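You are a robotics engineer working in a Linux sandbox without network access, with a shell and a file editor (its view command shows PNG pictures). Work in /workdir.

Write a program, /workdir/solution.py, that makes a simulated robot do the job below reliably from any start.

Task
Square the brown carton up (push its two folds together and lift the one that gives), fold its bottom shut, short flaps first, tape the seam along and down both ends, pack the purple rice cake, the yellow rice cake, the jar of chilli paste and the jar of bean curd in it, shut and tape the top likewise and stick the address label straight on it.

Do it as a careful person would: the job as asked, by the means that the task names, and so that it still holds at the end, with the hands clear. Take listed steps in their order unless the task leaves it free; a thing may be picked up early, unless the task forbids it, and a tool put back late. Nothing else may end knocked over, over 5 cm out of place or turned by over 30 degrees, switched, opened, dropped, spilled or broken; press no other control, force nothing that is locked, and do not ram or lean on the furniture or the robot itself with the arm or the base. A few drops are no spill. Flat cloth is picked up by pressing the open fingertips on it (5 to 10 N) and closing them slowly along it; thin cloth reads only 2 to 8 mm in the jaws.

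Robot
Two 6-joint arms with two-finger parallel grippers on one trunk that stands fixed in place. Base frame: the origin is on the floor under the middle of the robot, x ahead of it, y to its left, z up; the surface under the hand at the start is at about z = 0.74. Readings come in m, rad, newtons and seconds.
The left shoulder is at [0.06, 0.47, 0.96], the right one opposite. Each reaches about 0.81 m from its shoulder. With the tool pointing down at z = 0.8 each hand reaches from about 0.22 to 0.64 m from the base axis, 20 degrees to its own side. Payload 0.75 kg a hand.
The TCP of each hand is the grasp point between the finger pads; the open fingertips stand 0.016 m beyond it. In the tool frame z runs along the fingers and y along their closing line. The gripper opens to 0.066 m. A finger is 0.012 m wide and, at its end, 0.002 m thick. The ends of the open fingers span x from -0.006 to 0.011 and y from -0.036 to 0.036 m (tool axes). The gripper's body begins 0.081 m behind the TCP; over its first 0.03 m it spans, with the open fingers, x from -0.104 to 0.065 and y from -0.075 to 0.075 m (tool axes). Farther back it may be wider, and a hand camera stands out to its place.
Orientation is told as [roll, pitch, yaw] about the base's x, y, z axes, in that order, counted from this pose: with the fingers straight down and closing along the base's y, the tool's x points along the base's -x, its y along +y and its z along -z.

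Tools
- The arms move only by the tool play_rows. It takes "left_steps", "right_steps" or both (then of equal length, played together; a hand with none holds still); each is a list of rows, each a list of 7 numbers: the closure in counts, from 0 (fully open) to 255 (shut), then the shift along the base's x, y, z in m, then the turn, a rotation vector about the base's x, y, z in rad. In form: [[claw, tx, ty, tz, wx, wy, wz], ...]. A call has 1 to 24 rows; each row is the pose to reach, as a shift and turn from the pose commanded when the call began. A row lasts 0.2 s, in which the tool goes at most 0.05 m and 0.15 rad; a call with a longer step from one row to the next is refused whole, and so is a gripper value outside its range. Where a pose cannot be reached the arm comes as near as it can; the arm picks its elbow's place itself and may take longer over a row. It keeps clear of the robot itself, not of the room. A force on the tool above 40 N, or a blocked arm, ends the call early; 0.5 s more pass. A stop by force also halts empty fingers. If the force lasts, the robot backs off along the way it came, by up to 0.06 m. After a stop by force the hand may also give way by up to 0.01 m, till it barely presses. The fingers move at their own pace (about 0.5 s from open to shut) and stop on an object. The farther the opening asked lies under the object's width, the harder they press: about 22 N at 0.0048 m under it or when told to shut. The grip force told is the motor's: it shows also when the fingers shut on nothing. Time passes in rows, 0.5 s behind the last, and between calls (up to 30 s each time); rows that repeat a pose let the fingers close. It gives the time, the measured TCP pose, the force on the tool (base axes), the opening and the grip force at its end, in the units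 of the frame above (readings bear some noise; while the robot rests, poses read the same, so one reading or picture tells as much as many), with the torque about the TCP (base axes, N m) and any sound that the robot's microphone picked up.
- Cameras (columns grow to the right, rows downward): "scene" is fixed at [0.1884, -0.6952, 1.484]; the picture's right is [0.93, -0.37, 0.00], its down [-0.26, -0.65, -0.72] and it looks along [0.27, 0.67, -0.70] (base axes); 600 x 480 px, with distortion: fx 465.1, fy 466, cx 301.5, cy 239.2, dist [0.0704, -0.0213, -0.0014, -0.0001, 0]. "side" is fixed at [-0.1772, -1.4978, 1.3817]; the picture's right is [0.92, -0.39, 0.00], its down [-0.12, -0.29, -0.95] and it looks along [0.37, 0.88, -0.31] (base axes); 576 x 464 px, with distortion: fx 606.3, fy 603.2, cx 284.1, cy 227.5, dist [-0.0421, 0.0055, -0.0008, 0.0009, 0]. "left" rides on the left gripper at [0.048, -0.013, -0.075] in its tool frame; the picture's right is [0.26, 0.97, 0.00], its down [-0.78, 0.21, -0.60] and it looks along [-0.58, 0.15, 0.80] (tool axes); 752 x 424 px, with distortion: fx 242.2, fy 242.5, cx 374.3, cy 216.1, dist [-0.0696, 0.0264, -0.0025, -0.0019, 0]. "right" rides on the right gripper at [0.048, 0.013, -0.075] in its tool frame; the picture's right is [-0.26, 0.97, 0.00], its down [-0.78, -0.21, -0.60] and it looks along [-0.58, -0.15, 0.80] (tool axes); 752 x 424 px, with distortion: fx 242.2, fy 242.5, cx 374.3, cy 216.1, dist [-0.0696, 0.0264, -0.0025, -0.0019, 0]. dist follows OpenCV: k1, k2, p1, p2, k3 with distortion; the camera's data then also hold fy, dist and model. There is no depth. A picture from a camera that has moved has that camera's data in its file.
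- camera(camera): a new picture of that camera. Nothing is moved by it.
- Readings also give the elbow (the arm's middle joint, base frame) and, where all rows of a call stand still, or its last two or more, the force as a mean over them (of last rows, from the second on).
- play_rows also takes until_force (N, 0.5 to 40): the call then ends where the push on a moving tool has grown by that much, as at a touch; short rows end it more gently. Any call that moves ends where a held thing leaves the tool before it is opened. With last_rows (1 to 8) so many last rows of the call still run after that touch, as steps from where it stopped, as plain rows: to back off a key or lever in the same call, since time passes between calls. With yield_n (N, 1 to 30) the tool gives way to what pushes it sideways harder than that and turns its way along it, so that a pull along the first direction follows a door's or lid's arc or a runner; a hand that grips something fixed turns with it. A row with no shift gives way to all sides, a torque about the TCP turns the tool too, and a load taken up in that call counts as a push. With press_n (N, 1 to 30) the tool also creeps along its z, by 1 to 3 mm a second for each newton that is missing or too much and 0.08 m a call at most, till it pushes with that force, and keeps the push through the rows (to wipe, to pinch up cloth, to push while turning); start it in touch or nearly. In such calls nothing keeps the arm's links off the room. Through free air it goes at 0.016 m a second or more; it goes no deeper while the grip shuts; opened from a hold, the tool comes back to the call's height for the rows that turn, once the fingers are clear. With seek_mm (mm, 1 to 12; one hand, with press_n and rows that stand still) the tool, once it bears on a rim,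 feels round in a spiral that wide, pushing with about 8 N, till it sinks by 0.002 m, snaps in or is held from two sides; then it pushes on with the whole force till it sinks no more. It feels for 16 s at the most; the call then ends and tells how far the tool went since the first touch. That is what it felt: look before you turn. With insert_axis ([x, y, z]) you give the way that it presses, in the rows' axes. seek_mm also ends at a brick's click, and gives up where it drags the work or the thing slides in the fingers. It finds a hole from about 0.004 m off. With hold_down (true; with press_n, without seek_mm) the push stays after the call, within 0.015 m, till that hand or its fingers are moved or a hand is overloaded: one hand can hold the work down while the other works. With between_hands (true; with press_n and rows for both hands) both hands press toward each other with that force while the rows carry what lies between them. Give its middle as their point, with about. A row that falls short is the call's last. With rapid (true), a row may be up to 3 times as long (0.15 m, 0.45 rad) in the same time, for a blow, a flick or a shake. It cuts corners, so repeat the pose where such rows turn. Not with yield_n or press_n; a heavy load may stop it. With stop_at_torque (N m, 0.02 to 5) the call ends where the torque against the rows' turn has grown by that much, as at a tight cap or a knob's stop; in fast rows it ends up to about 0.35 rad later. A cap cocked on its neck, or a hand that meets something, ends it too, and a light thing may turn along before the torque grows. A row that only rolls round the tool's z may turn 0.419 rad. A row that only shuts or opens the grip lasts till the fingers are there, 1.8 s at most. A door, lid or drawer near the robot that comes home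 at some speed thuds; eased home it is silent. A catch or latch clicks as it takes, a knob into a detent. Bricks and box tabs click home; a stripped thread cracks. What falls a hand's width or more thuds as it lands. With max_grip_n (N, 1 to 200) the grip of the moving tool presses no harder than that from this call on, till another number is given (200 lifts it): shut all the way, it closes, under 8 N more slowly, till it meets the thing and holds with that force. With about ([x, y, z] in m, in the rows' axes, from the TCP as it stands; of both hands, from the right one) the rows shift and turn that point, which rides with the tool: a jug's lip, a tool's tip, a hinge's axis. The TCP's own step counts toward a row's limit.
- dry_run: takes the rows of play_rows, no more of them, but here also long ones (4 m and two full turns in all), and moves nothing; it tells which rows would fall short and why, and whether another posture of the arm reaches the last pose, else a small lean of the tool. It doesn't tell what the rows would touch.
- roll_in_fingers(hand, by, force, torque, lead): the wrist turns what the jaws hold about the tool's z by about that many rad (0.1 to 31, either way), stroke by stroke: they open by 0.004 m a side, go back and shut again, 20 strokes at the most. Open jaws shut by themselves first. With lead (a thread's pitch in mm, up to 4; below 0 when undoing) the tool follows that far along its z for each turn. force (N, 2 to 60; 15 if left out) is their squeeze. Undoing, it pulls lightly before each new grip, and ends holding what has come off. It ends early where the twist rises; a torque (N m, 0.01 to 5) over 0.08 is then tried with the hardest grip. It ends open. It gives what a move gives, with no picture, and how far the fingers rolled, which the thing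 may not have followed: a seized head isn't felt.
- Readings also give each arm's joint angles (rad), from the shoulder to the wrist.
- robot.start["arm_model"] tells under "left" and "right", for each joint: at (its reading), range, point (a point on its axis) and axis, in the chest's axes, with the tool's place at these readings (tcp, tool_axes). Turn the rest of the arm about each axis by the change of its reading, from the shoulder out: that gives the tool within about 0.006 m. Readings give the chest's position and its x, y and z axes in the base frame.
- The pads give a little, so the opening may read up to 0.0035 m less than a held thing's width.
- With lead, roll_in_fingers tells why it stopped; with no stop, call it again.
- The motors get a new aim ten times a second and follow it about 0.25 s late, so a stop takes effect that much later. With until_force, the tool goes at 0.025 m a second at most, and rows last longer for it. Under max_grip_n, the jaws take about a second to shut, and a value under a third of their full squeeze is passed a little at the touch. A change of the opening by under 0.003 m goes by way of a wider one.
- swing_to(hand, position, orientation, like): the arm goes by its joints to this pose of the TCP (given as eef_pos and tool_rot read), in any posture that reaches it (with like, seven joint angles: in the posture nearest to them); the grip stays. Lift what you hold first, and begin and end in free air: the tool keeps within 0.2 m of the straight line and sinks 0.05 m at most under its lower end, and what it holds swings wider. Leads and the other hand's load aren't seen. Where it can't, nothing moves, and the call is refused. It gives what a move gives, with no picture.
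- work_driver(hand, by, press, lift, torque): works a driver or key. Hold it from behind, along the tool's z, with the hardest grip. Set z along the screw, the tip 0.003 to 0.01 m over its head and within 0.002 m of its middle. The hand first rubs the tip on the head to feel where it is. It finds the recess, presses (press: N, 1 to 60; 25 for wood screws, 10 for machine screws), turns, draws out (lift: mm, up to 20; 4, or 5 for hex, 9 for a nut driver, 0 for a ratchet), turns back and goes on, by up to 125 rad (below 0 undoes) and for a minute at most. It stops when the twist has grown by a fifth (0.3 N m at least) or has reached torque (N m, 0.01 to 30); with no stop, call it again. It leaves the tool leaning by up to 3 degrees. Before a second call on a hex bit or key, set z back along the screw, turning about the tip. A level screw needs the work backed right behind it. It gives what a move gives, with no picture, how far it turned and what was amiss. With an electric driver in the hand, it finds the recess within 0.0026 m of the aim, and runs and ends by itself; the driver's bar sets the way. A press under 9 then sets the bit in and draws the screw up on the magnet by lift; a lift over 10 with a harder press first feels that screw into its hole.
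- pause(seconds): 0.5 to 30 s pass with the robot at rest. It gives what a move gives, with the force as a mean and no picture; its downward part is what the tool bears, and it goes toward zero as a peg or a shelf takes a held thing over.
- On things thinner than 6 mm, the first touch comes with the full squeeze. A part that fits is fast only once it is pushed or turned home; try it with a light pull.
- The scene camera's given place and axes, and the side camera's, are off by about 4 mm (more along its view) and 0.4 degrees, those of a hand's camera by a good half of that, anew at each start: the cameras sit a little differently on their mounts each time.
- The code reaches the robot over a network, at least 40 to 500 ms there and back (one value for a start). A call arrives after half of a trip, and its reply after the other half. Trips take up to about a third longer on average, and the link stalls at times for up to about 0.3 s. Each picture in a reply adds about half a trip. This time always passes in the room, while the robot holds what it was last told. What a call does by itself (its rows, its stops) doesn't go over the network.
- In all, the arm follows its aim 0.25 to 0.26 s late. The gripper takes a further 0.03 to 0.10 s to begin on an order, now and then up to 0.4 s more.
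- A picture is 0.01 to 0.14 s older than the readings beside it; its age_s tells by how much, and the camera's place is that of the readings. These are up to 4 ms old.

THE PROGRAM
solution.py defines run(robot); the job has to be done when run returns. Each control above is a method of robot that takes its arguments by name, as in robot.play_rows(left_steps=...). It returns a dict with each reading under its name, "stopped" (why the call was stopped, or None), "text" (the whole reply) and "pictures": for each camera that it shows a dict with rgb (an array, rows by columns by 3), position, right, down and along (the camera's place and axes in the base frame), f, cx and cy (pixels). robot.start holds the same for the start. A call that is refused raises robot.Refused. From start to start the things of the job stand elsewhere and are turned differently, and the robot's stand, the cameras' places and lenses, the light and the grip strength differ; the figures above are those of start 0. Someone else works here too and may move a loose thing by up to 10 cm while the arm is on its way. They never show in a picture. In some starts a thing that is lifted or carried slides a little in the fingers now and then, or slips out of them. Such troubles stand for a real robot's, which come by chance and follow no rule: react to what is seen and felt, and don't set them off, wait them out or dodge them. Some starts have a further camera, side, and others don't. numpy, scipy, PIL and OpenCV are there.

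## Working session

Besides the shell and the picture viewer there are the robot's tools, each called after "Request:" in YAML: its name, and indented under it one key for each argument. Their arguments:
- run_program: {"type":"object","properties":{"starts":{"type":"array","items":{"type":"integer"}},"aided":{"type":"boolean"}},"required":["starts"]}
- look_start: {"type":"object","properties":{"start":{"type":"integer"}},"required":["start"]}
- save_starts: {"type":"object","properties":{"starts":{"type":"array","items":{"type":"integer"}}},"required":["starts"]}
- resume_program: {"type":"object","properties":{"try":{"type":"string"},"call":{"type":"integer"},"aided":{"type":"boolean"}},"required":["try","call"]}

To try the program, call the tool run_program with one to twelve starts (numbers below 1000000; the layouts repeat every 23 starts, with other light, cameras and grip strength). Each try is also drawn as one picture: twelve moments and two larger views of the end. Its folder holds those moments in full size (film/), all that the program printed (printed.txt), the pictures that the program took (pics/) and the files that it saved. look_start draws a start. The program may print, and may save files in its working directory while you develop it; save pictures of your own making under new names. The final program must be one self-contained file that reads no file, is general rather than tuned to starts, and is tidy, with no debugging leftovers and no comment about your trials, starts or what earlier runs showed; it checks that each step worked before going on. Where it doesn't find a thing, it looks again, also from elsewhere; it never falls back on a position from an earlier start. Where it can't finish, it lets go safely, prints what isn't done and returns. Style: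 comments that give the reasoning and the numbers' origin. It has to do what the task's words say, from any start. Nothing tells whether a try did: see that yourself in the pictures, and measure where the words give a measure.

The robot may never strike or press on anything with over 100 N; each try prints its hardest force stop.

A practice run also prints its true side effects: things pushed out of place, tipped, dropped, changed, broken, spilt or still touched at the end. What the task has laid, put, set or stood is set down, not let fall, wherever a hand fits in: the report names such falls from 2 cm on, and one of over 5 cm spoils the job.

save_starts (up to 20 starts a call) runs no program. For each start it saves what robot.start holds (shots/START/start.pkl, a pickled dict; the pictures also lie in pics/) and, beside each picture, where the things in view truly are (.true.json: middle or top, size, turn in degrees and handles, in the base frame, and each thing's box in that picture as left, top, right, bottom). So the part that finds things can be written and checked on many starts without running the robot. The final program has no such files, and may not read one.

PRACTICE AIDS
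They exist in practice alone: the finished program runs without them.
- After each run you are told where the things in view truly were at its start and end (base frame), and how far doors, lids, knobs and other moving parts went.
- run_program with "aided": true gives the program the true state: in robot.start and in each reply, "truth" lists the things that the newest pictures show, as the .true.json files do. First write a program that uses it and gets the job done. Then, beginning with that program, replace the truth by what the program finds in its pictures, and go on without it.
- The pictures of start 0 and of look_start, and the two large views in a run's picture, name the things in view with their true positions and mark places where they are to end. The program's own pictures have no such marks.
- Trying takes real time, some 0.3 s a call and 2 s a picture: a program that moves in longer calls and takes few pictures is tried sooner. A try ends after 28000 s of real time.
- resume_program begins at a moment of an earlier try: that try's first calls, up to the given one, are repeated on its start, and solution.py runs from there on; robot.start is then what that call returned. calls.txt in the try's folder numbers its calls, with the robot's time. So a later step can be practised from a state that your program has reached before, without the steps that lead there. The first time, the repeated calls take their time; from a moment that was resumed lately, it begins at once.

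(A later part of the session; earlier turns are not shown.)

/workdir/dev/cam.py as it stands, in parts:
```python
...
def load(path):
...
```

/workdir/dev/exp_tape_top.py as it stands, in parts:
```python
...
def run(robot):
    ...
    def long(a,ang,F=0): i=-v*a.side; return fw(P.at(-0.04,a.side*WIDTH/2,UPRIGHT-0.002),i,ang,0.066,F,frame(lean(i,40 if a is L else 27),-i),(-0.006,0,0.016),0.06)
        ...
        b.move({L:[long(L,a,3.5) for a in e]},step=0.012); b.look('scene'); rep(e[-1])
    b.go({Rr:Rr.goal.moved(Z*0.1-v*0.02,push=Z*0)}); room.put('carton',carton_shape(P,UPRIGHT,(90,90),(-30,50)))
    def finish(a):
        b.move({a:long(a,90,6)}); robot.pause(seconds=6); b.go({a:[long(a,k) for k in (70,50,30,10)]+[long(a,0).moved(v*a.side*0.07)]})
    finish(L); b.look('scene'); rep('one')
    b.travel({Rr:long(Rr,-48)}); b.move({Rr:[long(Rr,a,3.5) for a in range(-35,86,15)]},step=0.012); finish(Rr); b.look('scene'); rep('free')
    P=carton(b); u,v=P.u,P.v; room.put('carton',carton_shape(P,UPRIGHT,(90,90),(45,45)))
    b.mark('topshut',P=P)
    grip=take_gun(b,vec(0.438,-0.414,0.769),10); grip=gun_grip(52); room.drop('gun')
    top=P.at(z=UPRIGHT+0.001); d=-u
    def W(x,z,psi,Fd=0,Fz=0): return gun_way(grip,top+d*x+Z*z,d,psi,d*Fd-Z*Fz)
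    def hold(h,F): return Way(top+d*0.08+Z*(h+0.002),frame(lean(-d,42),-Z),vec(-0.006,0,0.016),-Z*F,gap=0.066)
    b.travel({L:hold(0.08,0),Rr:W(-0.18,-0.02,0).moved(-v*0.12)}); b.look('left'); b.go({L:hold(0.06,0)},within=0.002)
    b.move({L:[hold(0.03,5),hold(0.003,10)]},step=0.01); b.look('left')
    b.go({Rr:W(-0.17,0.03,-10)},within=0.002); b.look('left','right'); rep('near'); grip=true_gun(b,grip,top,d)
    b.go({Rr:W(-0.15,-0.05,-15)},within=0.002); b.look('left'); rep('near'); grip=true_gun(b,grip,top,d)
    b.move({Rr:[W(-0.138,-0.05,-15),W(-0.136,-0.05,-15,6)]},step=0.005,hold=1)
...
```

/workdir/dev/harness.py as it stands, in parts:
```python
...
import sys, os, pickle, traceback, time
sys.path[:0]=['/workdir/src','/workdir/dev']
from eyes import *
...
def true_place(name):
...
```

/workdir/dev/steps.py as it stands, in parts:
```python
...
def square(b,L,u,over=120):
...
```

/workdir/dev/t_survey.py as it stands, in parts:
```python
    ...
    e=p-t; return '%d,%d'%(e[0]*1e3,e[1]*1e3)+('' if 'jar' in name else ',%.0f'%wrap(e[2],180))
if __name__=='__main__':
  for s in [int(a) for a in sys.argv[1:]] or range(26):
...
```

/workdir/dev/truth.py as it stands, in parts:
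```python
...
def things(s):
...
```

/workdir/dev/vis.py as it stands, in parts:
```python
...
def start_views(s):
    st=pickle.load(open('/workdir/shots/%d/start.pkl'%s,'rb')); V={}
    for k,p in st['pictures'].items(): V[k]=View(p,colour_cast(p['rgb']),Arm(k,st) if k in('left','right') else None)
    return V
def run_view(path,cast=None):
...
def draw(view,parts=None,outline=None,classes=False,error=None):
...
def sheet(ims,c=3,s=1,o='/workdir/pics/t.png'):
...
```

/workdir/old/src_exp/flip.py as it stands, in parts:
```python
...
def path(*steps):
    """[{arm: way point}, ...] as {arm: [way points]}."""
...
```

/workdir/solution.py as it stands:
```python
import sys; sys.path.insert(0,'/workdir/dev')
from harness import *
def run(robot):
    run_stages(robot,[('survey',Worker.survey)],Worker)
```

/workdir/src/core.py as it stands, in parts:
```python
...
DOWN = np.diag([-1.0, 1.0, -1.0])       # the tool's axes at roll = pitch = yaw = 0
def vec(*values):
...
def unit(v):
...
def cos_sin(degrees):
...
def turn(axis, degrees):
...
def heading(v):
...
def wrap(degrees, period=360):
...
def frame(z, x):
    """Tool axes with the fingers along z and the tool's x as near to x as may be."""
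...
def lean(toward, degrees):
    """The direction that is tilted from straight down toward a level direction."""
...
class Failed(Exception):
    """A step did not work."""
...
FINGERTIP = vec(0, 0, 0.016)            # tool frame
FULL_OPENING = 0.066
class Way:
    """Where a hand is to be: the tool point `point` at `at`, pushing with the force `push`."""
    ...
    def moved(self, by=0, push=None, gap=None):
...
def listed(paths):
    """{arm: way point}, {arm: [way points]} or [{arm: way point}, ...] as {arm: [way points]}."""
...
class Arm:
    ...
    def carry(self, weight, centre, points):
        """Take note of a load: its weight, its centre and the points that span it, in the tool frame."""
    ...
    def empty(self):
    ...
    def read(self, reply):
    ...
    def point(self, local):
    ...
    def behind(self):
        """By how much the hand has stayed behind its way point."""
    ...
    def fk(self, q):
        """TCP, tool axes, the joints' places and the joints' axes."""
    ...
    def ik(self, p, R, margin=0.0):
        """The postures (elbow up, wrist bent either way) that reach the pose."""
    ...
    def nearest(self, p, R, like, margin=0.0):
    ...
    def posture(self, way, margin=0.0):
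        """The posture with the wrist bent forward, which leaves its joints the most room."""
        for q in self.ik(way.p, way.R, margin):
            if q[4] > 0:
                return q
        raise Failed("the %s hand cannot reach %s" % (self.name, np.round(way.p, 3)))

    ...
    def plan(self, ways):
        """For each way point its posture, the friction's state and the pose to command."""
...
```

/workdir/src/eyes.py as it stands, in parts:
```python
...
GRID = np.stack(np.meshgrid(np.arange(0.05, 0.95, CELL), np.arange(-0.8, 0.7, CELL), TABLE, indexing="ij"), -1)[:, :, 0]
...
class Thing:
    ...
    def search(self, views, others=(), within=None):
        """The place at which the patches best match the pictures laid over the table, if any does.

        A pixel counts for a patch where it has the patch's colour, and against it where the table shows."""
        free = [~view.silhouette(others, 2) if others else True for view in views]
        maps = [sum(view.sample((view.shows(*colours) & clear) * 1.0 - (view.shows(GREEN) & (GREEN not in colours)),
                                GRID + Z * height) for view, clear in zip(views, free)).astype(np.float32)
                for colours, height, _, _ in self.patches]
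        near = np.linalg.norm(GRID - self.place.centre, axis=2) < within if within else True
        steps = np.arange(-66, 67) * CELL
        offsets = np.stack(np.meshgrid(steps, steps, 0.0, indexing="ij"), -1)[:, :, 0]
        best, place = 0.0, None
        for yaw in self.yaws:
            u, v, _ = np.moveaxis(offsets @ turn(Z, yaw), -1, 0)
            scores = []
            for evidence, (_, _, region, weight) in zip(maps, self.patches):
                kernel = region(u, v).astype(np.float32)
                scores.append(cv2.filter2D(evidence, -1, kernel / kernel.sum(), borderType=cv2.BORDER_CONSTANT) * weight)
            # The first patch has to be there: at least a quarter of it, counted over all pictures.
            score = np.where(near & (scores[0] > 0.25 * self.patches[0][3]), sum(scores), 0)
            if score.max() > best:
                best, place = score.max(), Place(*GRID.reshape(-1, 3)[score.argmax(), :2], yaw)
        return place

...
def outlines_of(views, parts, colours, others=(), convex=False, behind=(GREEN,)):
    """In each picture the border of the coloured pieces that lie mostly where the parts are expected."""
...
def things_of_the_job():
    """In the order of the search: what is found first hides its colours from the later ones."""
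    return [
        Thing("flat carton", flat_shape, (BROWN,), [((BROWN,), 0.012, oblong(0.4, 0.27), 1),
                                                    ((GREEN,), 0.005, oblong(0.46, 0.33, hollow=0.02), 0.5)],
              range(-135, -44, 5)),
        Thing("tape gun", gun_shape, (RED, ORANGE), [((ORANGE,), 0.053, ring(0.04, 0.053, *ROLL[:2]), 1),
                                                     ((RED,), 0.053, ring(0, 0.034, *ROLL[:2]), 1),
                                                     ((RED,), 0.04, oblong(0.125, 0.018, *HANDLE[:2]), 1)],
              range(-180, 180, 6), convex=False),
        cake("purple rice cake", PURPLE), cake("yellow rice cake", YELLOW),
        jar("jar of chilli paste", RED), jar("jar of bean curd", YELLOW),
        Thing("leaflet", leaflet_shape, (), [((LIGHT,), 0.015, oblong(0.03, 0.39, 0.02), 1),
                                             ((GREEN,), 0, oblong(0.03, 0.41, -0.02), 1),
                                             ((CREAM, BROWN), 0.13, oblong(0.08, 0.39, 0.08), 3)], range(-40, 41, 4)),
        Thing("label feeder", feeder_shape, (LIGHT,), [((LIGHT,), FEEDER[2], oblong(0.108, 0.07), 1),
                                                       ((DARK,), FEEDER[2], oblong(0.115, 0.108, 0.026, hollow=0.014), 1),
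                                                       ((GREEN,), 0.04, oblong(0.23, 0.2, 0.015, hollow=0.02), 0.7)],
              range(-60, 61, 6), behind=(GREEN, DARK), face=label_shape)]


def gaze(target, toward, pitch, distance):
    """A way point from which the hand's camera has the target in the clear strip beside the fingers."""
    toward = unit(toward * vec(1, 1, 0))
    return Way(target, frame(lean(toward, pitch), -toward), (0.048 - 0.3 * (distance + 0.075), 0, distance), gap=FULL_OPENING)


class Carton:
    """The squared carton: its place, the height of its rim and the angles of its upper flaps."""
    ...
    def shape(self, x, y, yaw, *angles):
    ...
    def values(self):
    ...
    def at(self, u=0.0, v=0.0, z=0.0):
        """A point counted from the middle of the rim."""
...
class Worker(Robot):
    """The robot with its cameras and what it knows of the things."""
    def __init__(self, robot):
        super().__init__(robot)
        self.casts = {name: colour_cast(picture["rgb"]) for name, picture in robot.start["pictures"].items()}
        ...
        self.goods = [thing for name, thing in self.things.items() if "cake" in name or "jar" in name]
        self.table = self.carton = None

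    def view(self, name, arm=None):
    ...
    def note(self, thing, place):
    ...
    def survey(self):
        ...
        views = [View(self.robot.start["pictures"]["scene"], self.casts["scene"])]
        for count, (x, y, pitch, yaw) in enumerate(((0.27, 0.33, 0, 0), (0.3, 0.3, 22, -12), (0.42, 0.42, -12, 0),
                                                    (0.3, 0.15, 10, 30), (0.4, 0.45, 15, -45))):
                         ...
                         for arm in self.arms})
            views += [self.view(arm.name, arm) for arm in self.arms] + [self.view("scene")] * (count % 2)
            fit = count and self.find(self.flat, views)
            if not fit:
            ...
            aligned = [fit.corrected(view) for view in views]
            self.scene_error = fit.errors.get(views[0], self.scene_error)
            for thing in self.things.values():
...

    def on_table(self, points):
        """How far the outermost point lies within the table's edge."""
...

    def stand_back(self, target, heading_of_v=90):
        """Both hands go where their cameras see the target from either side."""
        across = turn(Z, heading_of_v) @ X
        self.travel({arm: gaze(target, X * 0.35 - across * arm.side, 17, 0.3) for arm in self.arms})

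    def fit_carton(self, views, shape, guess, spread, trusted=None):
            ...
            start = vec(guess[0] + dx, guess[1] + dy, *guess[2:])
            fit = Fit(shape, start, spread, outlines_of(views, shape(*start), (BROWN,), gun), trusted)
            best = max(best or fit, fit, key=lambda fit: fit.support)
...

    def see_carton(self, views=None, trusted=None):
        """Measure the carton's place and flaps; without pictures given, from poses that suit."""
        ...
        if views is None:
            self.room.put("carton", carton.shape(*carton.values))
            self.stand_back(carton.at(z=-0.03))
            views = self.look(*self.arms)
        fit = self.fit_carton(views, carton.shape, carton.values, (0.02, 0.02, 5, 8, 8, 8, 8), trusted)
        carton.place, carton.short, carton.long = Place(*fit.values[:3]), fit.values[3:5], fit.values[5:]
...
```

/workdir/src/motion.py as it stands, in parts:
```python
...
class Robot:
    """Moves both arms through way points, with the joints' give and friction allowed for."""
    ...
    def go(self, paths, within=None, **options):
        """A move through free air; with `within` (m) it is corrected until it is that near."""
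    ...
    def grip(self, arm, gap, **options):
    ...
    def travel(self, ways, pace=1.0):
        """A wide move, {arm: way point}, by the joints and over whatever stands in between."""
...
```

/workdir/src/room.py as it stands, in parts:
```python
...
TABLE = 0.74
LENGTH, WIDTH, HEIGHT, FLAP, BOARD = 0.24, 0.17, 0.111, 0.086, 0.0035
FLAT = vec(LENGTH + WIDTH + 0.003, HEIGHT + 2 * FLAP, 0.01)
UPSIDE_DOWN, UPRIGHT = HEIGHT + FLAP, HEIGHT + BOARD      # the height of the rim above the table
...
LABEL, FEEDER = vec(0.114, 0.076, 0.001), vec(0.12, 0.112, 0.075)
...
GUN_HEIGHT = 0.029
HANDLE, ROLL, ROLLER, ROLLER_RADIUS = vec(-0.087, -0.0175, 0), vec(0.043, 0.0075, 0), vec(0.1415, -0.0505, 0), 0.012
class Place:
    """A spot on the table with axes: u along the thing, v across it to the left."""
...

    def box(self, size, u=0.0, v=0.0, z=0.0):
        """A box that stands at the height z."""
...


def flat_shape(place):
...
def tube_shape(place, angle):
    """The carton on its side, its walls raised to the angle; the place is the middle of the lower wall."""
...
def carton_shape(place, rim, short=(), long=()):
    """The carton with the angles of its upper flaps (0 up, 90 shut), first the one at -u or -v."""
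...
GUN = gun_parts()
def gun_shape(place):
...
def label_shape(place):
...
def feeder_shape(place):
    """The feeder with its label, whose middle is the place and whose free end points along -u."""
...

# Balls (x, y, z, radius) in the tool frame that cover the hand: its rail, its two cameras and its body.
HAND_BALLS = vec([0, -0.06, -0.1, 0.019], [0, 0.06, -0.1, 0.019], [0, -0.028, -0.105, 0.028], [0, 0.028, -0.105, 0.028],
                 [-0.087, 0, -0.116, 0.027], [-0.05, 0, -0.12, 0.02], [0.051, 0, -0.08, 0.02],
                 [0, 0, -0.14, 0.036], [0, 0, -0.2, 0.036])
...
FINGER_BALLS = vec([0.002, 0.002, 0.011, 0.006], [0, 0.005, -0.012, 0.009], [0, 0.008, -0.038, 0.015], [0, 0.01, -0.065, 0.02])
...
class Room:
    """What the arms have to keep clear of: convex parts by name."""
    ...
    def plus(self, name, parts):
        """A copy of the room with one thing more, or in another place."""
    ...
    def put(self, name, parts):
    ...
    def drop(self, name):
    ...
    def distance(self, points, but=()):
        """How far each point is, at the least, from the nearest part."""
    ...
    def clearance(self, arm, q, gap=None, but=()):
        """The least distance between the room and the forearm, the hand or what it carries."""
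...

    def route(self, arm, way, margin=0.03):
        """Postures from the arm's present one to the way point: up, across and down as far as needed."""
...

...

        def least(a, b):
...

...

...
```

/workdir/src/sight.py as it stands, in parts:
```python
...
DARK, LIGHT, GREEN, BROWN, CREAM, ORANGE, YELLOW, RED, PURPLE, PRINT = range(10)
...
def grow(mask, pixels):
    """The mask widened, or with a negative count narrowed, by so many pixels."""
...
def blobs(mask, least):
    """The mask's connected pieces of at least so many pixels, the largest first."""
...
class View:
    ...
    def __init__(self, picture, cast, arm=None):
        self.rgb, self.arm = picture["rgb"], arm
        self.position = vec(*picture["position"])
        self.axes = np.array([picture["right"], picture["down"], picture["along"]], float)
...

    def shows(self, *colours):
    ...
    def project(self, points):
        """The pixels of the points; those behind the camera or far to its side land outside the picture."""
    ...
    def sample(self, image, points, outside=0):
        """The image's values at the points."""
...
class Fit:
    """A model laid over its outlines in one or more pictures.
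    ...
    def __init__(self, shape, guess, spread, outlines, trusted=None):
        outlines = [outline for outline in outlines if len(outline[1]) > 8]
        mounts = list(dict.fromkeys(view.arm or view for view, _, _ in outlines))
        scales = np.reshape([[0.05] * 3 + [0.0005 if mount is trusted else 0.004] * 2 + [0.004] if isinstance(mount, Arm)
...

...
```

View /workdir/pics/t.png

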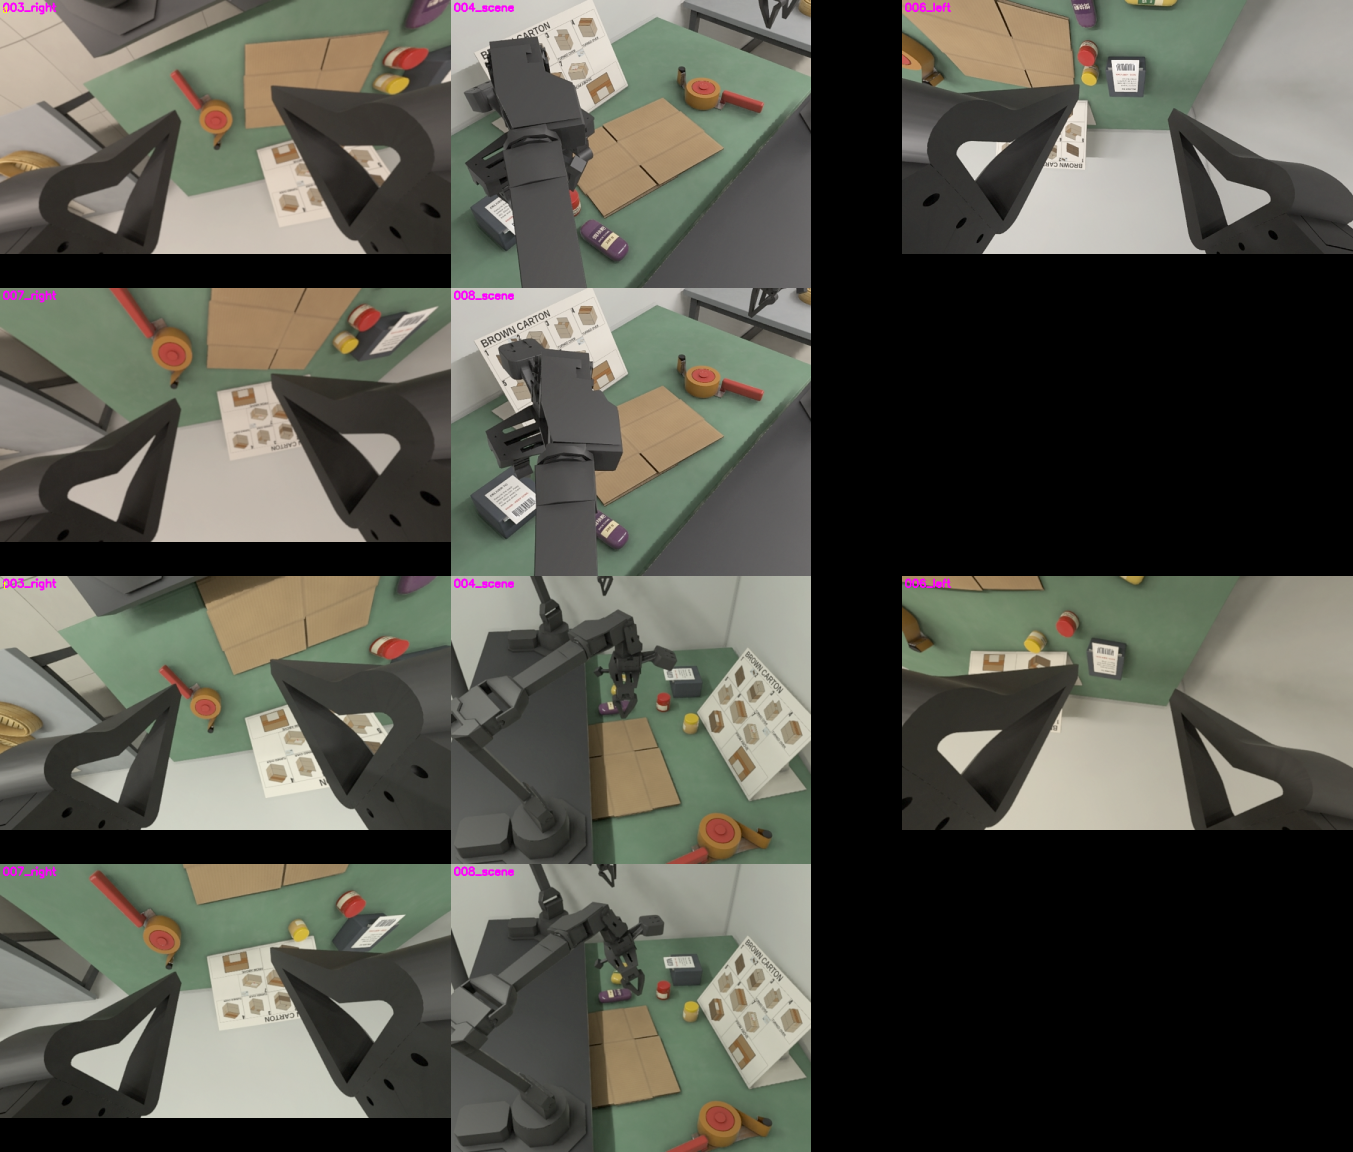

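```bash
cd /workdir && python3 - <<'E'
s=open('src/eyes.py').read()
s=s.replace('''        maps = [sum(view.sample((view.shows(*colours) & clear) * 1.0 - (view.shows(GREEN) & (GREEN not in colours)),
                                GRID + Z * height) for view, clear in zip(views, free)).astype(np.float32)
                for colours, height, _, _ in self.patches]
''','''        maps = []
        for colours, height, _, _ in self.patches:
            votes = np.array([view.sample((view.shows(*colours) & clear) * 1 - (view.shows(GREEN) & (GREEN not in colours)),
                                          GRID + Z * height) for view, clear in zip(views, free)])
            voters = len(views) if GREEN in colours else np.maximum(np.abs(votes).sum(axis=0), 1)
            maps.append((votes.sum(axis=0) / voters).astype(np.float32))
''')
s=s.replace("at least a quarter of it, counted over all pictures.","at least a quarter of it.")
s=s.replace('''def gaze(target, toward, pitch, distance):''','''def gaze(arm, target, toward, pitch, distance):''')
s=s.replace('''    return Way(target, frame(lean(toward, pitch), -toward), (0.048 - 0.3 * (distance + 0.075), 0, distance), gap=FULL_OPENING)''','''    point = vec(0.048, -0.013 * arm.side, -0.075) + vec(-0.3, 0.12 * arm.side, 1) * (distance + 0.075)
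    return Way(target, frame(lean(toward, pitch), -toward), point, gap=FULL_OPENING)''')
s=s.replace("gaze(target, X * 0.35 - across","gaze(arm, target, X * 0.35 - across")
s=s.replace("((0.27, 0.33, 0, 0), (0.3, 0.3, 22, -12), (0.42, 0.42, -12, 0),","((0.27, 0.16, -3, -15), (0.33, 0.37, -3, -20), (0.42, 0.25, -12, 0),")
s=s.replace('''+ [self.view("scene")] * (count % 2)''','''
            views += [self.view("scene")] if count % 2 else []''').replace("self.arms] \n","self.arms]\n")
open('src/eyes.py','w').write(s)
s=open('src/sight.py').read()
s=s.replace('''        self.rgb, self.arm = picture["rgb"], arm
''','''        self.rgb, self.mount = picture["rgb"], arm or "scene"
''').replace("view.arm or view","view.mount")
open('src/sight.py','w').write(s)
s=open('src/eyes.py').read()
s=s.replace("fit.errors.get(views[0], self.scene_error)",'fit.errors.get("scene", self.scene_error)')
open('src/eyes.py','w').write(s)
E
python3 - <<'E'
import sys; sys.path[:0]=['/workdir/dev']
from vis import *; from eyes import *
th=things_of_the_job()[-1]; ims=[]
for f,P in (('runs/067_start1/pics/006_left.png',Place(0.515,0.285,0)),('runs/067_start1/pics/008_scene.png',Place(0.515,0.285,0)),('runs/067_start12/pics/008_scene.png',Place(0.549,0.219,-3))):
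    v=run_view('/workdir/'+f); o=outlines_of([v],label_shape(P),(LIGHT,),(),True,(GREEN,DARK)); c=v.project(P.at(z=0.075))[0].astype(int)
    for k in (0,1): im=draw(v,label_shape(P),o[0] if o else None,classes=k); ims.append(im[max(c[1]-50,0):c[1]+50,max(c[0]-60,0):c[0]+60])
sheet(ims,6,2)
E
```

```text
(200, 1440, 3)
```

View /workdir/pics/t.png

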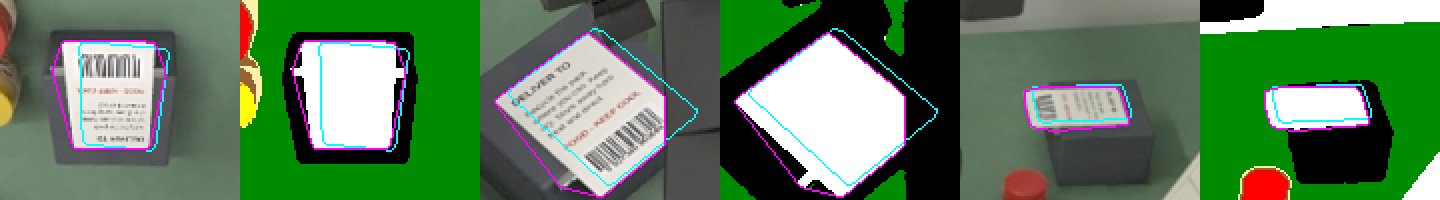

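```bash
cd /workdir && grep -v MARK runs/023_start16/printed.txt | cut -c1-150 | head -32; echo; cut -c1-170 runs/038_start16/printed.txt | sed -n 1,14p; echo;  cut -c1-170 runs/062_start16/printed.txt | head -30; cut -c1-170 runs/053_start16/printed.txt | head -20
```

```text
118 t=37.9 l p[0.419 0.204 0.993] e[ 0 -1  2] F[ 0 -1 -1] w30.2 | r p[ 0.415 -0.14   0.899] e[2 2 3] F[0 0 7] w29.7
58 t=62.7 l p[0.421 0.205 0.998] e[2 0 6] F[1 0 0] w30.2 | r p[ 0.413 -0.308  0.894] e[-1  4  5] F[3 0 2] w30.0
 bbf=0 btf=0 bw=120 fbf=0 rbf=-0 rtf=-0 rw=60 [([0.418, -0.107, 0.742], -91.0, 0), ([0.424, -0.427, 0.769], 10.0, 0)]
88 t=65.2 l p[0.421 0.205 0.997] e[2 0 6] F[ 1  0 -1] w30.2 | r p[ 0.411 -0.229  0.912] e[-2 -1 -3] F[-3 -2  1] w29.7
 bbf=0 btf=0 bw=104 fbf=0 lw=76 rbf=-0 rtf=-0 rw=76 [([0.419, -0.071, 0.742], -91.0, 0), ([0.424, -0.427, 0.769], 10.0, 0)]
128 t=68.3 l p[0.421 0.205 0.998] e[2 0 6] F[ 1  0 -1] w30.2 | r p[ 0.414 -0.117  0.878] e[ 1  0 -1] F[-2 -1  2] w29.7
138 t=69.5 l p[0.421 0.205 0.998] e[2 0 6] F[1 0 0] w30.2 | r p[ 0.413 -0.097  0.859] e[ 0 -1 -1] F[-3 -3  0] w29.7
148 t=70.7 l p[0.421 0.205 0.998] e[2 1 7] F[0 0 0] w30.2 | r p[ 0.422 -0.077  0.855] e[ 9  1 19] F[-5 -9 19] w30.3
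158 t=71.9 l p[0.421 0.205 0.998] e[2 1 7] F[ 1 -1 -1] w30.2 | r p[ 0.432 -0.058  0.855] e[19  6 46] F[ -8 -14  32] w30.5
   ! 72.9 stopped in row 3 (right hand): the force on the tool passed its limit 
165 t=72.9 l p[0.422 0.218 1.009] e[0 0 0] F[1 0 1] w30.2 | r p[ 0.432 -0.068  0.858] e[0 0 0] F[3 2 1] w29.8
over bbf=0 btf=0 bw=45 fbf=0 ftf=0 lw=135 rbf=0 rtf=0 rw=135 [([0.436, -0.031, 0.742], -92.0, 0)]
115 t=76.8 l p[0.421 0.218 1.009] e[-1  1  0] F[ 0  1 -2] w30.2 | r p[ 0.413 -0.145  0.918] e[-1  6 18] F[3 2 0] w29.8
88 t=79.2 l p[0.421 0.218 1.009] e[-1  1  0] F[0 0 0] w30.2 | r p[ 0.413 -0.225  0.934] e[ 0  3 19] F[2 2 0] w29.8
released bbf=0 bw=91 lbf=0 ltf=0 lw=89 rbf=0 rtf=0 rw=89 [([0.436, -0.018, 0.742], -92.0, 0), ([0.424, -0.427, 0.769], 10.0, 0)]
released bbf=0 btf=0 bw=91 lbf=0 ltf=0 lw=89 rbf=0 rtf=0 rw=89 [([0.436, -0.018, 0.742], -92.0, 0)]

top [ 0.386 -0.075  0.936]
MARK upside t=104.4
ready t111 bbf=0 bw=92 fbf=0 lbf=-1 ltf=0 lw=88 rbf=-0 rtf=0 rw=88 [([0.301, -0.075, 0.881], -90.0, 90)]
    t=111.0 l p[0.386 0.068 0.987] e[0 0 0] F[-1  1  0] w10.2 | r p[ 0.387 -0.219  0.988] e[1 0 0] F[ 1  0 -2] w10.2
('fold', 150) t115 bbf=-2 bw=92 fbf=-1 lbf=143 ltf=0 lw=88 rbf=151 rtf=0 rw=88 [([0.304, -0.068, 0.881], -90.0, 90)]
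    t=115.1 l p[0.386 0.013 0.885] e[0 1 3] F[-3  1  1] w10.2 | r p[ 0.388 -0.164  0.882] e[ 2 -2  0] F[-2  0  2] w10.2
held t115 bbf=-2 bw=92 fbf=-1 lbf=143 ltf=0 lw=88 rbf=151 rtf=0 rw=88 [([0.304, -0.068, 0.881], -90.0, 90)]
    t=115.1 l p[0.386 0.013 0.885] e[0 1 3] F[-3  1  1] w10.2 | r p[ 0.388 -0.164  0.882] e[ 2 -2  0] F[-2  0  2] w10.2
back t122 bbf=-2 bw=92 fbf=-1 lbf=83 ltf=0 lw=88 rbf=88 rtf=0 rw=88 [([0.304, -0.068, 0.881], -90.0, 90)]
    t=121.5 l p[ 0.387 -0.004  0.961] e[ 1  1 -4] F[ 2 -4  1] w10.2 | r p[ 0.389 -0.146  0.962] e[ 3 -2 -3] F[2 2 0] w10.2
('fold', 170) t124 bbf=-1 bw=92 fbf=-1 lbf=156 ltf=0 lw=88 rbf=159 rtf=0 rw=88 [([0.3, -0.071, 0.881], -89.0, 90)]
    t=124.5 l p[0.378 0.022 0.873] e[ -8 -10   0] F[  4 -16   0] w10.4 | r p[ 0.384 -0.172  0.876] e[-2 10  2] F[ 2 13  3] w10.2
back t128 bbf=-1 bw=92 fbf=-1 lbf=93 ltf=0 lw=88 rbf=94 rtf=0 rw=88 [([0.3, -0.073, 0.881], -89.0, 90)]
    t=127.6 l p[ 0.386 -0.005  0.961] e[ 0  1 -4] F[ 3 -3  0] w10.2 | r p[ 0.389 -0.145  0.964] e[ 3 -1 -1] F[3 2 0] w10.2

near t=561 l e[-1  0  4] F[-5  7 20] w65 | r e[-3  0 -5] F[-4 -2 -5] w22
gun: phi 50 roller [-0.167  0.012  0.009] psi -9 tilt 87 near t=565 l e[-1  0  4] F[-4  7 19] w65 | r e[ 1  2 -1] F[ 3  1 -5] w22
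gun: phi 49 roller [-0.149 -0.001 -0.053] psi -15 tilt 90 on top t=572 l e[-1  0  4] F[-4  7 19] w65 | r e[-8  6 -6] F[2 1 3] w22
gun: phi 52 roller [-0.07  -0.01   0.013] psi 20 tilt 92 edge t=588 l e[-6  2 -1] F[-3  4 16] w66 | r e[-16   3 -17] F[ 0 -7 -5] w22
gun: phi 53 roller [ 0.13  -0.007  0.005] psi 49 tilt 93 MARK edge t=588.1
over t=591 l e[-6  2 -1] F[-2  4 16] w66 | r e[3 2 2] F[ 1  0 -3] w22
gun: phi 53 roller [ 0.138 -0.002 -0.018] psi 52 tilt 90 wall 0.1319308091048966
touch t=596 l e[-6  2 -1] F[-2  4 17] w66 | r e[0 0 0] F[ 0 -2 -3] w22
gun: phi 53 roller [ 0.134  0.001 -0.023] psi 51 tilt 90 push t=597 l e[-6  2 -1] F[-2  4 15] w66 | r e[ 6 -4  2] F[-5  2 -3] w22
gun: phi 53 roller [ 0.133 -0.    -0.026] psi 49 tilt 90 wall t=599 l e[-6  2 -1] F[-1  3 16] w66 | r e[ 8 -4  4] F[-4  3 -3] w22
gun: phi 53 roller [ 0.133 -0.002 -0.06 ] psi 49 tilt 90 tilt t=601 l e[-6  2 -1] F[-2  4 15] w66 | r e[13  1  9] F[-5  9 -1] w23
gun: phi 51 roller [ 0.14  -0.002 -0.055] psi 28 tilt 89 cut t=604 l e[-6  2 -1] F[-3  4 16] w66 | r e[2 1 1] F[ 0 -6 -7] w22
done t=634 l e[-2  3 -3] F[ 0 -1 -1] w66 | r e[-3  0  1] F[ 0  1 -1] w60
MARK sealed t=633.7
above bbf=90 btf=1 bw=92 fbf=90 ftf=1 lbf=90 lw=88 rbf=92 rw=88 [([0.348, -0.16, 0.881], -31.0, 90)]
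 t=291 l e[0 2 0] F[-4  3  0] w65 | r e[ 2  3 -1] F[0 0 1] w0
clamped bbf=90 btf=1 bw=92 fbf=90 ftf=-2 lbf=90 ltf=0 lw=88 rbf=92 [([0.353, -0.15, 0.881], -33.0, 90)]
 t=296 l e[ 2 -2  0] F[ 6  7 -1] w66 | r e[0 2 4] F[-10 -10   5] w0
0.1 bbf=90 btf=1 bw=92 fbf=90 ftf=-1 lbf=90 ltf=0 lw=88 rbf=92 [([0.354, -0.147, 0.94], -26.0, 90)]
 t=298 l e[ 0 -2 -5] F[ 8  5 -2] w66 | r e[-3  1 -2] F[-6 -8  0] w0
0.3 bbf=90 btf=1 bw=92 fbf=90 ftf=-1 lbf=90 ltf=0 lw=88 rbf=91 [([0.356, -0.138, 0.953], -15.0, 91)]
 t=301 l e[-3 -2 -4] F[2 8 1] w66 | r e[ 0  0 -1] F[ -5 -10   0] w0
0.5 bbf=90 btf=1 bw=92 fbf=90 ftf=-1 lbf=90 ltf=0 lw=88 rbf=90 [([0.35, -0.13, 0.94], 156.0, 90)]
 t=303 l e[-3 -4 -1] F[ 0 10  2] w66 | r e[ 0 -2 -1] F[ -5 -10  -2] w0
0.8 bbf=90 btf=1 bw=92 fbf=90 ftf=-1 lbf=90 lw=88 rbf=90 rtf=0 rw=88 [([0.353, -0.106, 0.864], 164.0, 80)]
 t=306 l e[ 0 -5 -2] F[3 9 0] w66 | r e[ 0 -1 -3] F[ 0 -6 -3] w0
1 bbf=90 btf=1 bw=92 fbf=90 ftf=-1 lbf=90 lw=88 rbf=90 rtf=0 rw=88 [([0.363, -0.104, 0.813], 151.0, 83)]
 t=309 l e[-5 -1 -4] F[5 8 1] w66 | r e[ 3 -2  1] F[-3 -8  0] w0
down bbf=90 btf=1 bw=92 fbf=90 ftf=-1 lbf=90 lw=88 rbf=90 rtf=0 rw=88 [([0.365, -0.102, 0.797], 150.0, 88)]
 t=310 l e[ 1  3 -2] F[6 9 2] w66 | r e[6 3 9] F[ -6 -10   5] w0
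free bbf=90 btf=1 bw=92 fbf=90 ftf=-1 lbf=90 ltf=0 rbf=90 rtf=0 rw=88 [([0.357, -0.108, 0.797], 150.0, 90)]
 t=312 l e[ 0  1 -6] F[-1  1 -1] w66 | r e[ 0  0 -1] F[ 1  1 -2] w0
MARK upright t=311.8
```

```bash
cd /workdir && grep -l "span" runs/0[2-4]*/printed.txt | tr '\n' ' '; grep -v MARK runs/022_start16/printed.txt | sed 's/p\[[^]]*\]//g' | cut -c1-130 | head -24; grep -l raise_up runs/*/solution.py | tr '\n' ' '; sed 's/p\[[^]]*\]//g' runs/041_start16/printed.txt | cut -c1-140 | tail -16
```

```text
runs/022_start16/printed.txt runs/024_start16/printed.txt table t=9.9 l  e[-2  1  0] F[-1  0  4] w29.3 | r  e[-1  0  0] F[1 2 2] w29.7
raised t=11.5 l  e[-3  1  0] F[0 0 2] w29.8 | r  e[0 0 0] F[ 0  0 -2] w30.0
closed t=18.7 l  e[ 9 12  0] F[-2  5  6] w29.9 | r  e[ 3 -4  1] F[-3 -5  1] w30.0
span 0.40163190191843345 0.006220554196328387
7 t=19.7 l  e[-1 -2  0] F[3 5 6] w29.9 | r  e[ 1 -1  1] F[-2 -8  2] w30.0
-0.0006089270682067549
9 t=20.9 l  e[ 0 -2  0] F[2 6 5] w29.9 | r  e[1 0 0] F[ -1 -10  -2] w30.0
-0.001093360804314325
14 t=21.9 l  e[-1 -2  0] F[ 1 11  4] w30.1 | r  e[0 3 2] F[ -2 -12  -1] w30.0
-0.00414505402195442
19 t=22.9 l  e[ 0 -2  0] F[ 2 17  3] w30.1 | r  e[0 5 4] F[ -1 -17   1] w30.0
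-0.006230881881066075
 bw=161 ftf=0 lbf=0 ltf=0 lw=19 rbf=-0 rtf=-0 rw=19 [([0.41, -0.011, 0.742], -91.0, 0), ([0.424, -0.427, 0.769], 10.0, 0)]
25 t=24.4 l  e[-1 -1  0] F[1 2 3] w30.1 | r  e[ 2 -1  1] F[ 0 -5 -2] w30.0
35 t=25.5 l  e[1 7 0] F[-8 14  9] w28.9 | r  e[ 1 -2 -1] F[ 0 -6  0] w30.0
45 t=26.7 l  e[12 18  0] F[-7 19 14] w29.4 | r  e[ 0  0 -1] F[ 0 -4 -2] w30.0
 bbf=0 bw=150 ftf=0 lbf=0 ltf=0 lw=30 rbf=-0 rtf=-0 rw=30 [([0.421, -0.033, 0.752], -91.0, 5)]
55 t=28.4 l  e[21 17  2] F[-4 15 11] w29.5 | r  e[-2  3  0] F[ 0 -2  0] w30.0
65 t=29.4 l  e[9 7 3] F[ 0 10 12] w29.9 | r  e[-3  0 -2] F[ 0 -3 -1] w30.0
 bbf=0 bw=117 ftf=0 lbf=0 ltf=0 lw=63 rbf=-0 rtf=-0 rw=63 [([0.421, -0.105, 0.743], -91.0, 1)]
75 t=30.8 l  e[8 7 4] F[0 8 9] w29.9 | r  e[ 0 -2 -1] F[-2 -4  4] w30.0
88 t=32.1 l  e[7 7 4] F[-2 11 13] w30.1 | r  e[1 0 2] F[-2 -3  8] w30.0
 bbf=0 btf=0 bw=92 lbf=0 ltf=0 lw=88 rbf=-0 rtf=-0 rw=88 [([0.421, -0.107, 0.745], -91.0, 2)]
98 t=35.2 l  e[-1  3 -5] F[ 3 -1 -2] w30.0 | r  e[1 3 3] F[-2 -2 11] w30.1
runs/022_start16/solution.py runs/024_start16/solution.py ready t162 bbf=-1 btf=1 bw=92 fbf=1 ftf=1 lbf=89 ltf=0 lw=88 rbf=92 rw=88 [([0.346, -0.169, 0.881], -29.0, 90)]
(0, 0.065, 1, 0) t163 bbf=2 btf=1 bw=92 fbf=2 ftf=1 lbf=89 ltf=0 lw=88 rbf=92 rw=88 [([0.346, -0.167, 0.881], -30.0, 90)]
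    t=163.0 l  e[ 0 -1 -1] F[-4  5 -1] w59.5 | r  e[ 1  2 -2] F[-2 -2 -1] w60.3
(0.018, 0.063, 4, 1) t164 bbf=13 btf=1 bw=92 fbf=13 ftf=0 lbf=89 ltf=0 lw=88 rbf=92 rw=88 [([0.349, -0.163, 0.881], -30.0, 90)]
    t=164.1 l  e[ 6  4 -1] F[-2  8  0] w59.5 | r  e[ 2  0 -2] F[-5 -6  1] w60.1
(0.033, 0.057, 4, 1.5) t165 bbf=26 btf=1 bw=92 fbf=28 ftf=-0 lbf=89 ltf=0 lw=88 rbf=92 rw=88 [([0.35, -0.163, 0.881], -30.0, 90)]
    t=165.2 l  e[8 5 1] F[4 4 4] w59.4 | r  e[ 4  0 -1] F[-4 -8  3] w60.1
(0.047, 0.047, 3, 2.5) t166 bbf=39 btf=1 bw=92 fbf=43 ftf=-0 lbf=89 ltf=0 lw=88 rbf=92 rw=88 [([0.35, -0.163, 0.881], -30.0, 90)]
    t=166.3 l  e[7 5 2] F[1 5 4] w60.1 | r  e[ 4 -1  0] F[-5 -6  3] w60.2
(0.058, 0.033, 2, 3.5) t167 bbf=59 btf=3 bw=92 fbf=60 ftf=-2 lbf=89 ltf=0 lw=88 rbf=92 rw=88 [([0.351, -0.161, 0.881], -30.0, 90)]
    t=167.4 l  e[ 6  4 -1] F[3 1 7] w59.1 | r  e[5 0 2] F[-3 -5  6] w60.2
(0.064, 0.017, 1, 4) t169 bbf=71 btf=2 bw=92 fbf=83 ftf=-0 lbf=90 ltf=0 lw=88 rbf=92 rw=88 [([0.35, -0.163, 0.881], -30.0, 90)]
    t=168.7 l  e[4 2 4] F[ 4 -1  7] w59.1 | r  e[ 5 -2  0] F[ 0 -2  8] w60.1
(0.066, 0.0, 0, 6) t170 bbf=90 btf=4 bw=92 fbf=90 ftf=-3 lbf=90 lw=88 rbf=92 rw=88 [([0.353, -0.159, 0.881], -30.0, 90)]
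    t=169.8 l  e[4 3 1] F[ 3 -3  7] w59.4 | r  e[ 7  0 11] F[-1 -3 17] w60.1
MARK longs t=169.8
```

```bash
cd /workdir && python3 - <<'E'
s=open('src/eyes.py').read()
s=s.replace("range(-60, 61, 6), behind=(GREEN, DARK), face=label_shape)","range(-60, 61, 6), convex=False, behind=(GREEN, DARK), face=label_shape)")
s=s.replace("outlines_of(views, shape(*start), (BROWN,), gun)","outlines_of(views, shape(*start), (BROWN, ORANGE), gun)")
s=s.replace('''    def stand_back(self, target, heading_of_v=90):
        """Both hands go where their cameras see the target from either side."""
        across = turn(Z, heading_of_v) @ X
        self.travel({arm: gaze(arm, target, X * 0.35 - across * arm.side, 17, 0.3) for arm in self.arms})
''','''    def find_again(self, thing, arm):
        """Look for a thing that is not where it was: round its last place first, then over the whole table."""
        for x, y, within in ((*thing.place.centre[:2], 0.18), (0.4, 0.3 * arm.side, None), (0.55, 0.1 * arm.side, None),
                             (0.3, 0.05 * arm.side, None)):
            target = vec(np.clip(x, 0.3, 0.58), y, TABLE)
            self.travel({arm: gaze(arm, target, target - arm.shoulder, 5, 0.3)})
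            if self.find(thing, self.look(arm), within):
                return
        raise Failed("the %s is nowhere to be seen" % thing.name)

    def stand_back(self, target):
        """Both hands go where their cameras see the target from either side; returns the pictures."""
        self.travel({arm: gaze(arm, target, X * 0.5 - Y * arm.side, 20, 0.27) for arm in self.arms})
        return self.look(*self.arms)

    def rest(self, *arms):
        self.travel({arm: Way(vec(0.3, 0.4 * arm.side, 1.08), DOWN, gap=FULL_OPENING) for arm in arms})
''')
s=s.replace('''            self.room.put("carton", carton.shape(*carton.values))
            self.stand_back(carton.at(z=-0.03))
            views = self.look(*self.arms)
''','''            views = self.stand_back(carton.at(z=-0.02))
''')
s=s.replace('''    def see_carton(self,''','''    def expect(self, **changes):
        """Take note of what has been done to the carton."""
        vars(self.carton).update(changes)
        self.room.put("carton", self.carton.shape(*self.carton.values))

    def see_carton(self,''')
s=s.replace("        self.table = self.carton = None\n","        self.table = self.carton = self.plan = None\n")
open('src/eyes.py','w').write(s)
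s=open('src/room.py').read()
s=s.replace('''# Balls (x, y, z, radius)''','''def separation(first, second):
    """How far apart two lists of convex parts are, at the least."""
    def beyond(part, points):
        faces = ConvexHull(part).equations
        return (points @ faces[:, :3].T + faces[:, 3]).min(axis=0).max()
    return min(max(beyond(a, b), beyond(b, a)) for a in first for b in second)


# Balls (x, y, z, radius)''',1)
s=s.replace('''    def route(self,''','''    def room_for(self, arm, ways, but=()):
        """The least clearance at these way points; -1 if one is out of easy reach."""
        try:
            return min(self.clearance(arm, arm.posture(way, 0.12), way.gap, but) for way in ways)
        except Failed:
            return -1.0

    def route(self,''')
s=s.replace('''    def box(self, size''','''    def near(self, other, distance, degrees):
        return np.linalg.norm(self.centre - other.centre) < distance and abs(wrap(self.yaw - other.yaw, 180)) < degrees

    def box(self, size''')
open('src/room.py','w').write(s)
s=open('src/core.py').read()
s=s.replace("            if q[4] > 0:","            if q[4] > 1.5 * margin:")
open('src/core.py','w').write(s)
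E
cat > src/goods.py <<'E'
from eyes import *

# ---------------------------------------------------------------- where the work is done


class Plan:
    """The carton's places during the job.

    They lie where both arms reach with bent wrists, and as far to the right as the feeder demands.
    For taping the seam runs at a slant, so that the gun passes the arms' plate at its near end."""

    def __init__(self, w):
        feeder, gun = feeder_shape(w.feeder.place), gun_shape(w.gun.place)
        self.gun = w.gun.place

        def first_clear(places, margin):
            gaps = [min(separation([place.box((LENGTH, WIDTH, UPSIDE_DOWN))], feeder), margin) for place in places]
            return places[int(np.argmax(gaps))]

        def flat_fits(place):
            """A finger has to get in beside each fold; moving the carton less is better."""
            return (min(separation(flat_shape(place), gun) - 0.05, separation(flat_shape(place), feeder) - 0.045, 0)
                    - 0.05 * abs(place.centre[1] + 0.13))

        shifts = np.arange(0, 0.071, 0.005)
        self.flat = max((Place(0.43, y, -90) for y in np.arange(-0.22, -0.07, 0.005)), key=flat_fits)
        self.squared = first_clear([Place(0.43, -0.12 - shift, -90) for shift in shifts], 0.135)
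        self.standing = first_clear([Place(0.39, -0.08 - shift, -90) for shift in shifts], 0.06)
        self.taping = first_clear([Place(0.4, -0.08 - shift, -30) for shift in shifts], 0.08)
        self.packing = first_clear([Place(0.4 - shift / 3, -0.025 - shift, -32 - 150 * shift) for shift in shifts], 0.05)

    def kept_free(self, flat):
        """The space that the carton and the left hand beside it need, the flat carton's way included."""
        return [np.vstack(flat_shape(flat) + flat_shape(self.flat)), self.flat.box((0.08, 0.09, 0.1), u=-FLAT[0] / 2),
                self.squared.box((0.24, 0.12, 0.1), u=-LENGTH / 2), self.standing.box((LENGTH + 0.04, WIDTH + 0.04, 0.1)),
                *(place.box((LENGTH + 0.04, WIDTH + 0.05, 0.1)) for place in (self.taping, self.packing))]


# ---------------------------------------------------------------- the goods

def is_jar(thing):
    return thing.shape is jar_shape


class Grasp:
    """The left hand's fingers astride one of the goods, leaning by `pitch` toward the heading `yaw`."""

    def __init__(self, thing, place, yaw, pitch):
        self.yaw, self.pitch = yaw, pitch
        toward = turn(Z, yaw) @ X
        # A cake is held beyond its middle, so that the hand stays clear of the carton's near end.
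        at = place.at(z=0.04) if is_jar(thing) else place.at(z=0.021) + toward * 0.012
        self.way = Way(at, frame(lean(toward, pitch), -toward), gap=FULL_OPENING)

    def back(self, distance):
        return self.way.moved(-self.way.R[:, 2] * distance, gap=FULL_OPENING)


def packing_pitch(thing):
    """The lean that lets the hand's body pass over the carton's flaps while the thing stands level in it."""
    return 30 if is_jar(thing) else 15


def best_grasp(w, room, thing, place, pitches):
    """The grasp with the most room round the hand, and that room."""
    outward = heading(place.centre - w.left.shoulder)
    best = (-np.inf, None, -1.0)
    for pitch in pitches:
        for yaw in outward + np.arange(-120, 121, 15) if is_jar(thing) else (place.yaw, place.yaw + 180):
            grasp = Grasp(thing, place, yaw, pitch)
            ways = [grasp.back(distance) for distance in (0, 0.03, 0.07)] + [grasp.way.moved(Z * 0.05)]
            clear = room.room_for(w.left, ways, [thing.name])
            score = min(clear, 0.015) - 1e-5 * abs(wrap(yaw - outward)) - 1e-4 * abs(pitch - pitches[0])
            best = max(best, (score, grasp, clear), key=lambda entry: entry[0])
    return best[1:]


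def pick(w, thing, pitches):
    """Take one of the goods, after a last look from just in front of it. Returns the grasp."""
    left = w.left
    for _ in range(5):
        planned = thing.place
        grasp, clear = best_grasp(w, w.room, thing, planned, pitches)
        if clear < -0.004:
            raise Failed("the fingers have no room round the %s" % thing.name)
        w.travel({left: grasp.back(0.07)})
        if not w.find(thing, [w.view("left", left)], 0.05, left):
            w.find_again(thing, left)
            continue
        if not thing.place.near(planned, 0.025, 180 if is_jar(thing) else 15):
            continue
        turned = 0 if is_jar(thing) else wrap(thing.place.yaw - planned.yaw, 180)
        grasp = Grasp(thing, thing.place, grasp.yaw + turned, grasp.pitch)
        w.go({left: grasp.back(0.05)}, within=0.002)
        if w.move({left: grasp.way}, step=0.015) and left.behind() @ grasp.way.R[:, 2] < 0.01:
            w.grip(left, 0.0)
            if 0.042 < left.width < 0.058:
                points = (thing.shape(thing.place)[0][::3] - grasp.way.p) @ grasp.way.R
                left.carry(2.2, points.mean(axis=0), points)
                w.room.drop(thing.name)
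                w.go({left: grasp.way.moved(Z * 0.05)}, step=0.02)
                return grasp
            w.grip(left, FULL_OPENING)
        w.go({left: grasp.back(0.07)})
    raise Failed("the %s could not be gripped" % thing.name)


def free_spot(w, thing, pitch):
    """A place on the table, out of the way, from which the thing can be packed later; and the grasp there."""
    busy = w.plan.kept_free(w.flat.place or w.plan.flat)
    others = [part for other in (*w.goods, w.feeder) if other is not thing and other.place for part in other.shape(other.place)]
    crowd = Room().plus("others", others).plus("work", busy)
    later = w.room.plus("carton", carton_shape(w.plan.packing, UPRIGHT, (0, 0), (-30, -30)))
    spots = []
    for x, y, yaw in itertools.product(np.arange(0.3, 0.63, 0.02), np.arange(0.14, 0.62, 0.02), (0,) if is_jar(thing) else (0, -45, -90, 45)):
        place = Place(x, y, yaw)
        points = thing.shape(place)[0]
        if w.on_table(points) > 0.03:
            spots.append((min(crowd.distance(points).min(), 0.045) - 0.03 * np.hypot(x - 0.42, y - 0.3), place))
    for _, place in sorted(spots, key=lambda spot: -spot[0])[:60]:
        grasp, clear = best_grasp(w, w.room, thing, place, (pitch,))
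        if min(clear, best_grasp(w, later, thing, place, (packing_pitch(thing),))[1]) > 0.012:
            return place, grasp
    raise Failed("there is no room to set the %s down" % thing.name)


def set_aside(w, thing, pitch):
    """Set what the left hand holds down on a free spot."""
    left = w.left
    place, grasp = free_spot(w, thing, pitch)
    w.travel({left: grasp.way.moved(Z * 0.05)}, pace=0.7)
    w.move({left: grasp.way.moved(-Z * 0.001)}, step=0.012)
    left.empty()
    w.grip(left, FULL_OPENING)
    w.note(thing, place)
    w.go({left: grasp.back(0.07)})


def move_aside(w, thing):
    first = packing_pitch(thing)
    set_aside(w, thing, pick(w, thing, (first, 15, 0, -15, -30)).pitch)


def clear_the_place(w):
    """Goods that stand where the carton will be worked on go further left, those with the most room first."""
    w.plan = w.plan or Plan(w)
    busy = w.plan.kept_free(w.flat.place)
    for _ in range(2 * len(w.goods)):
        in_the_way = [thing for thing in w.goods if separation(thing.shape(thing.place), busy) < 0.008]
        if not in_the_way:
            return
        move_aside(w, max(in_the_way, key=lambda thing: best_grasp(w, w.room, thing, thing.place, (15, -15))[1]))
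    raise Failed("the goods could not be cleared away")
E
cat > src/square.py <<'E'
from goods import *

# ---------------------------------------------------------------- squaring the carton up

# The two corners of a fingertip, on the side of the tool's -x and +x.
TOE, HEEL = vec(-0.006, 0, 0.016), vec(0.006, 0, 0.016)


def see_flat(w):
    if not w.find(w.flat, w.stand_back(w.flat.place.centre * vec(0, 1, 1) + X * max(w.flat.place.centre[0], 0.36)), 0.2):
        raise Failed("the flat carton is not to be seen")


def slide_flat(w):
    """Slide the flat carton to its place under both hands' fingertips, which grip better than the table."""
    goal, gun = w.plan.flat, gun_shape(w.gun.place)
    for _ in range(4):
        start = w.flat.place
        if start.near(goal, 0.012, 4):
            return
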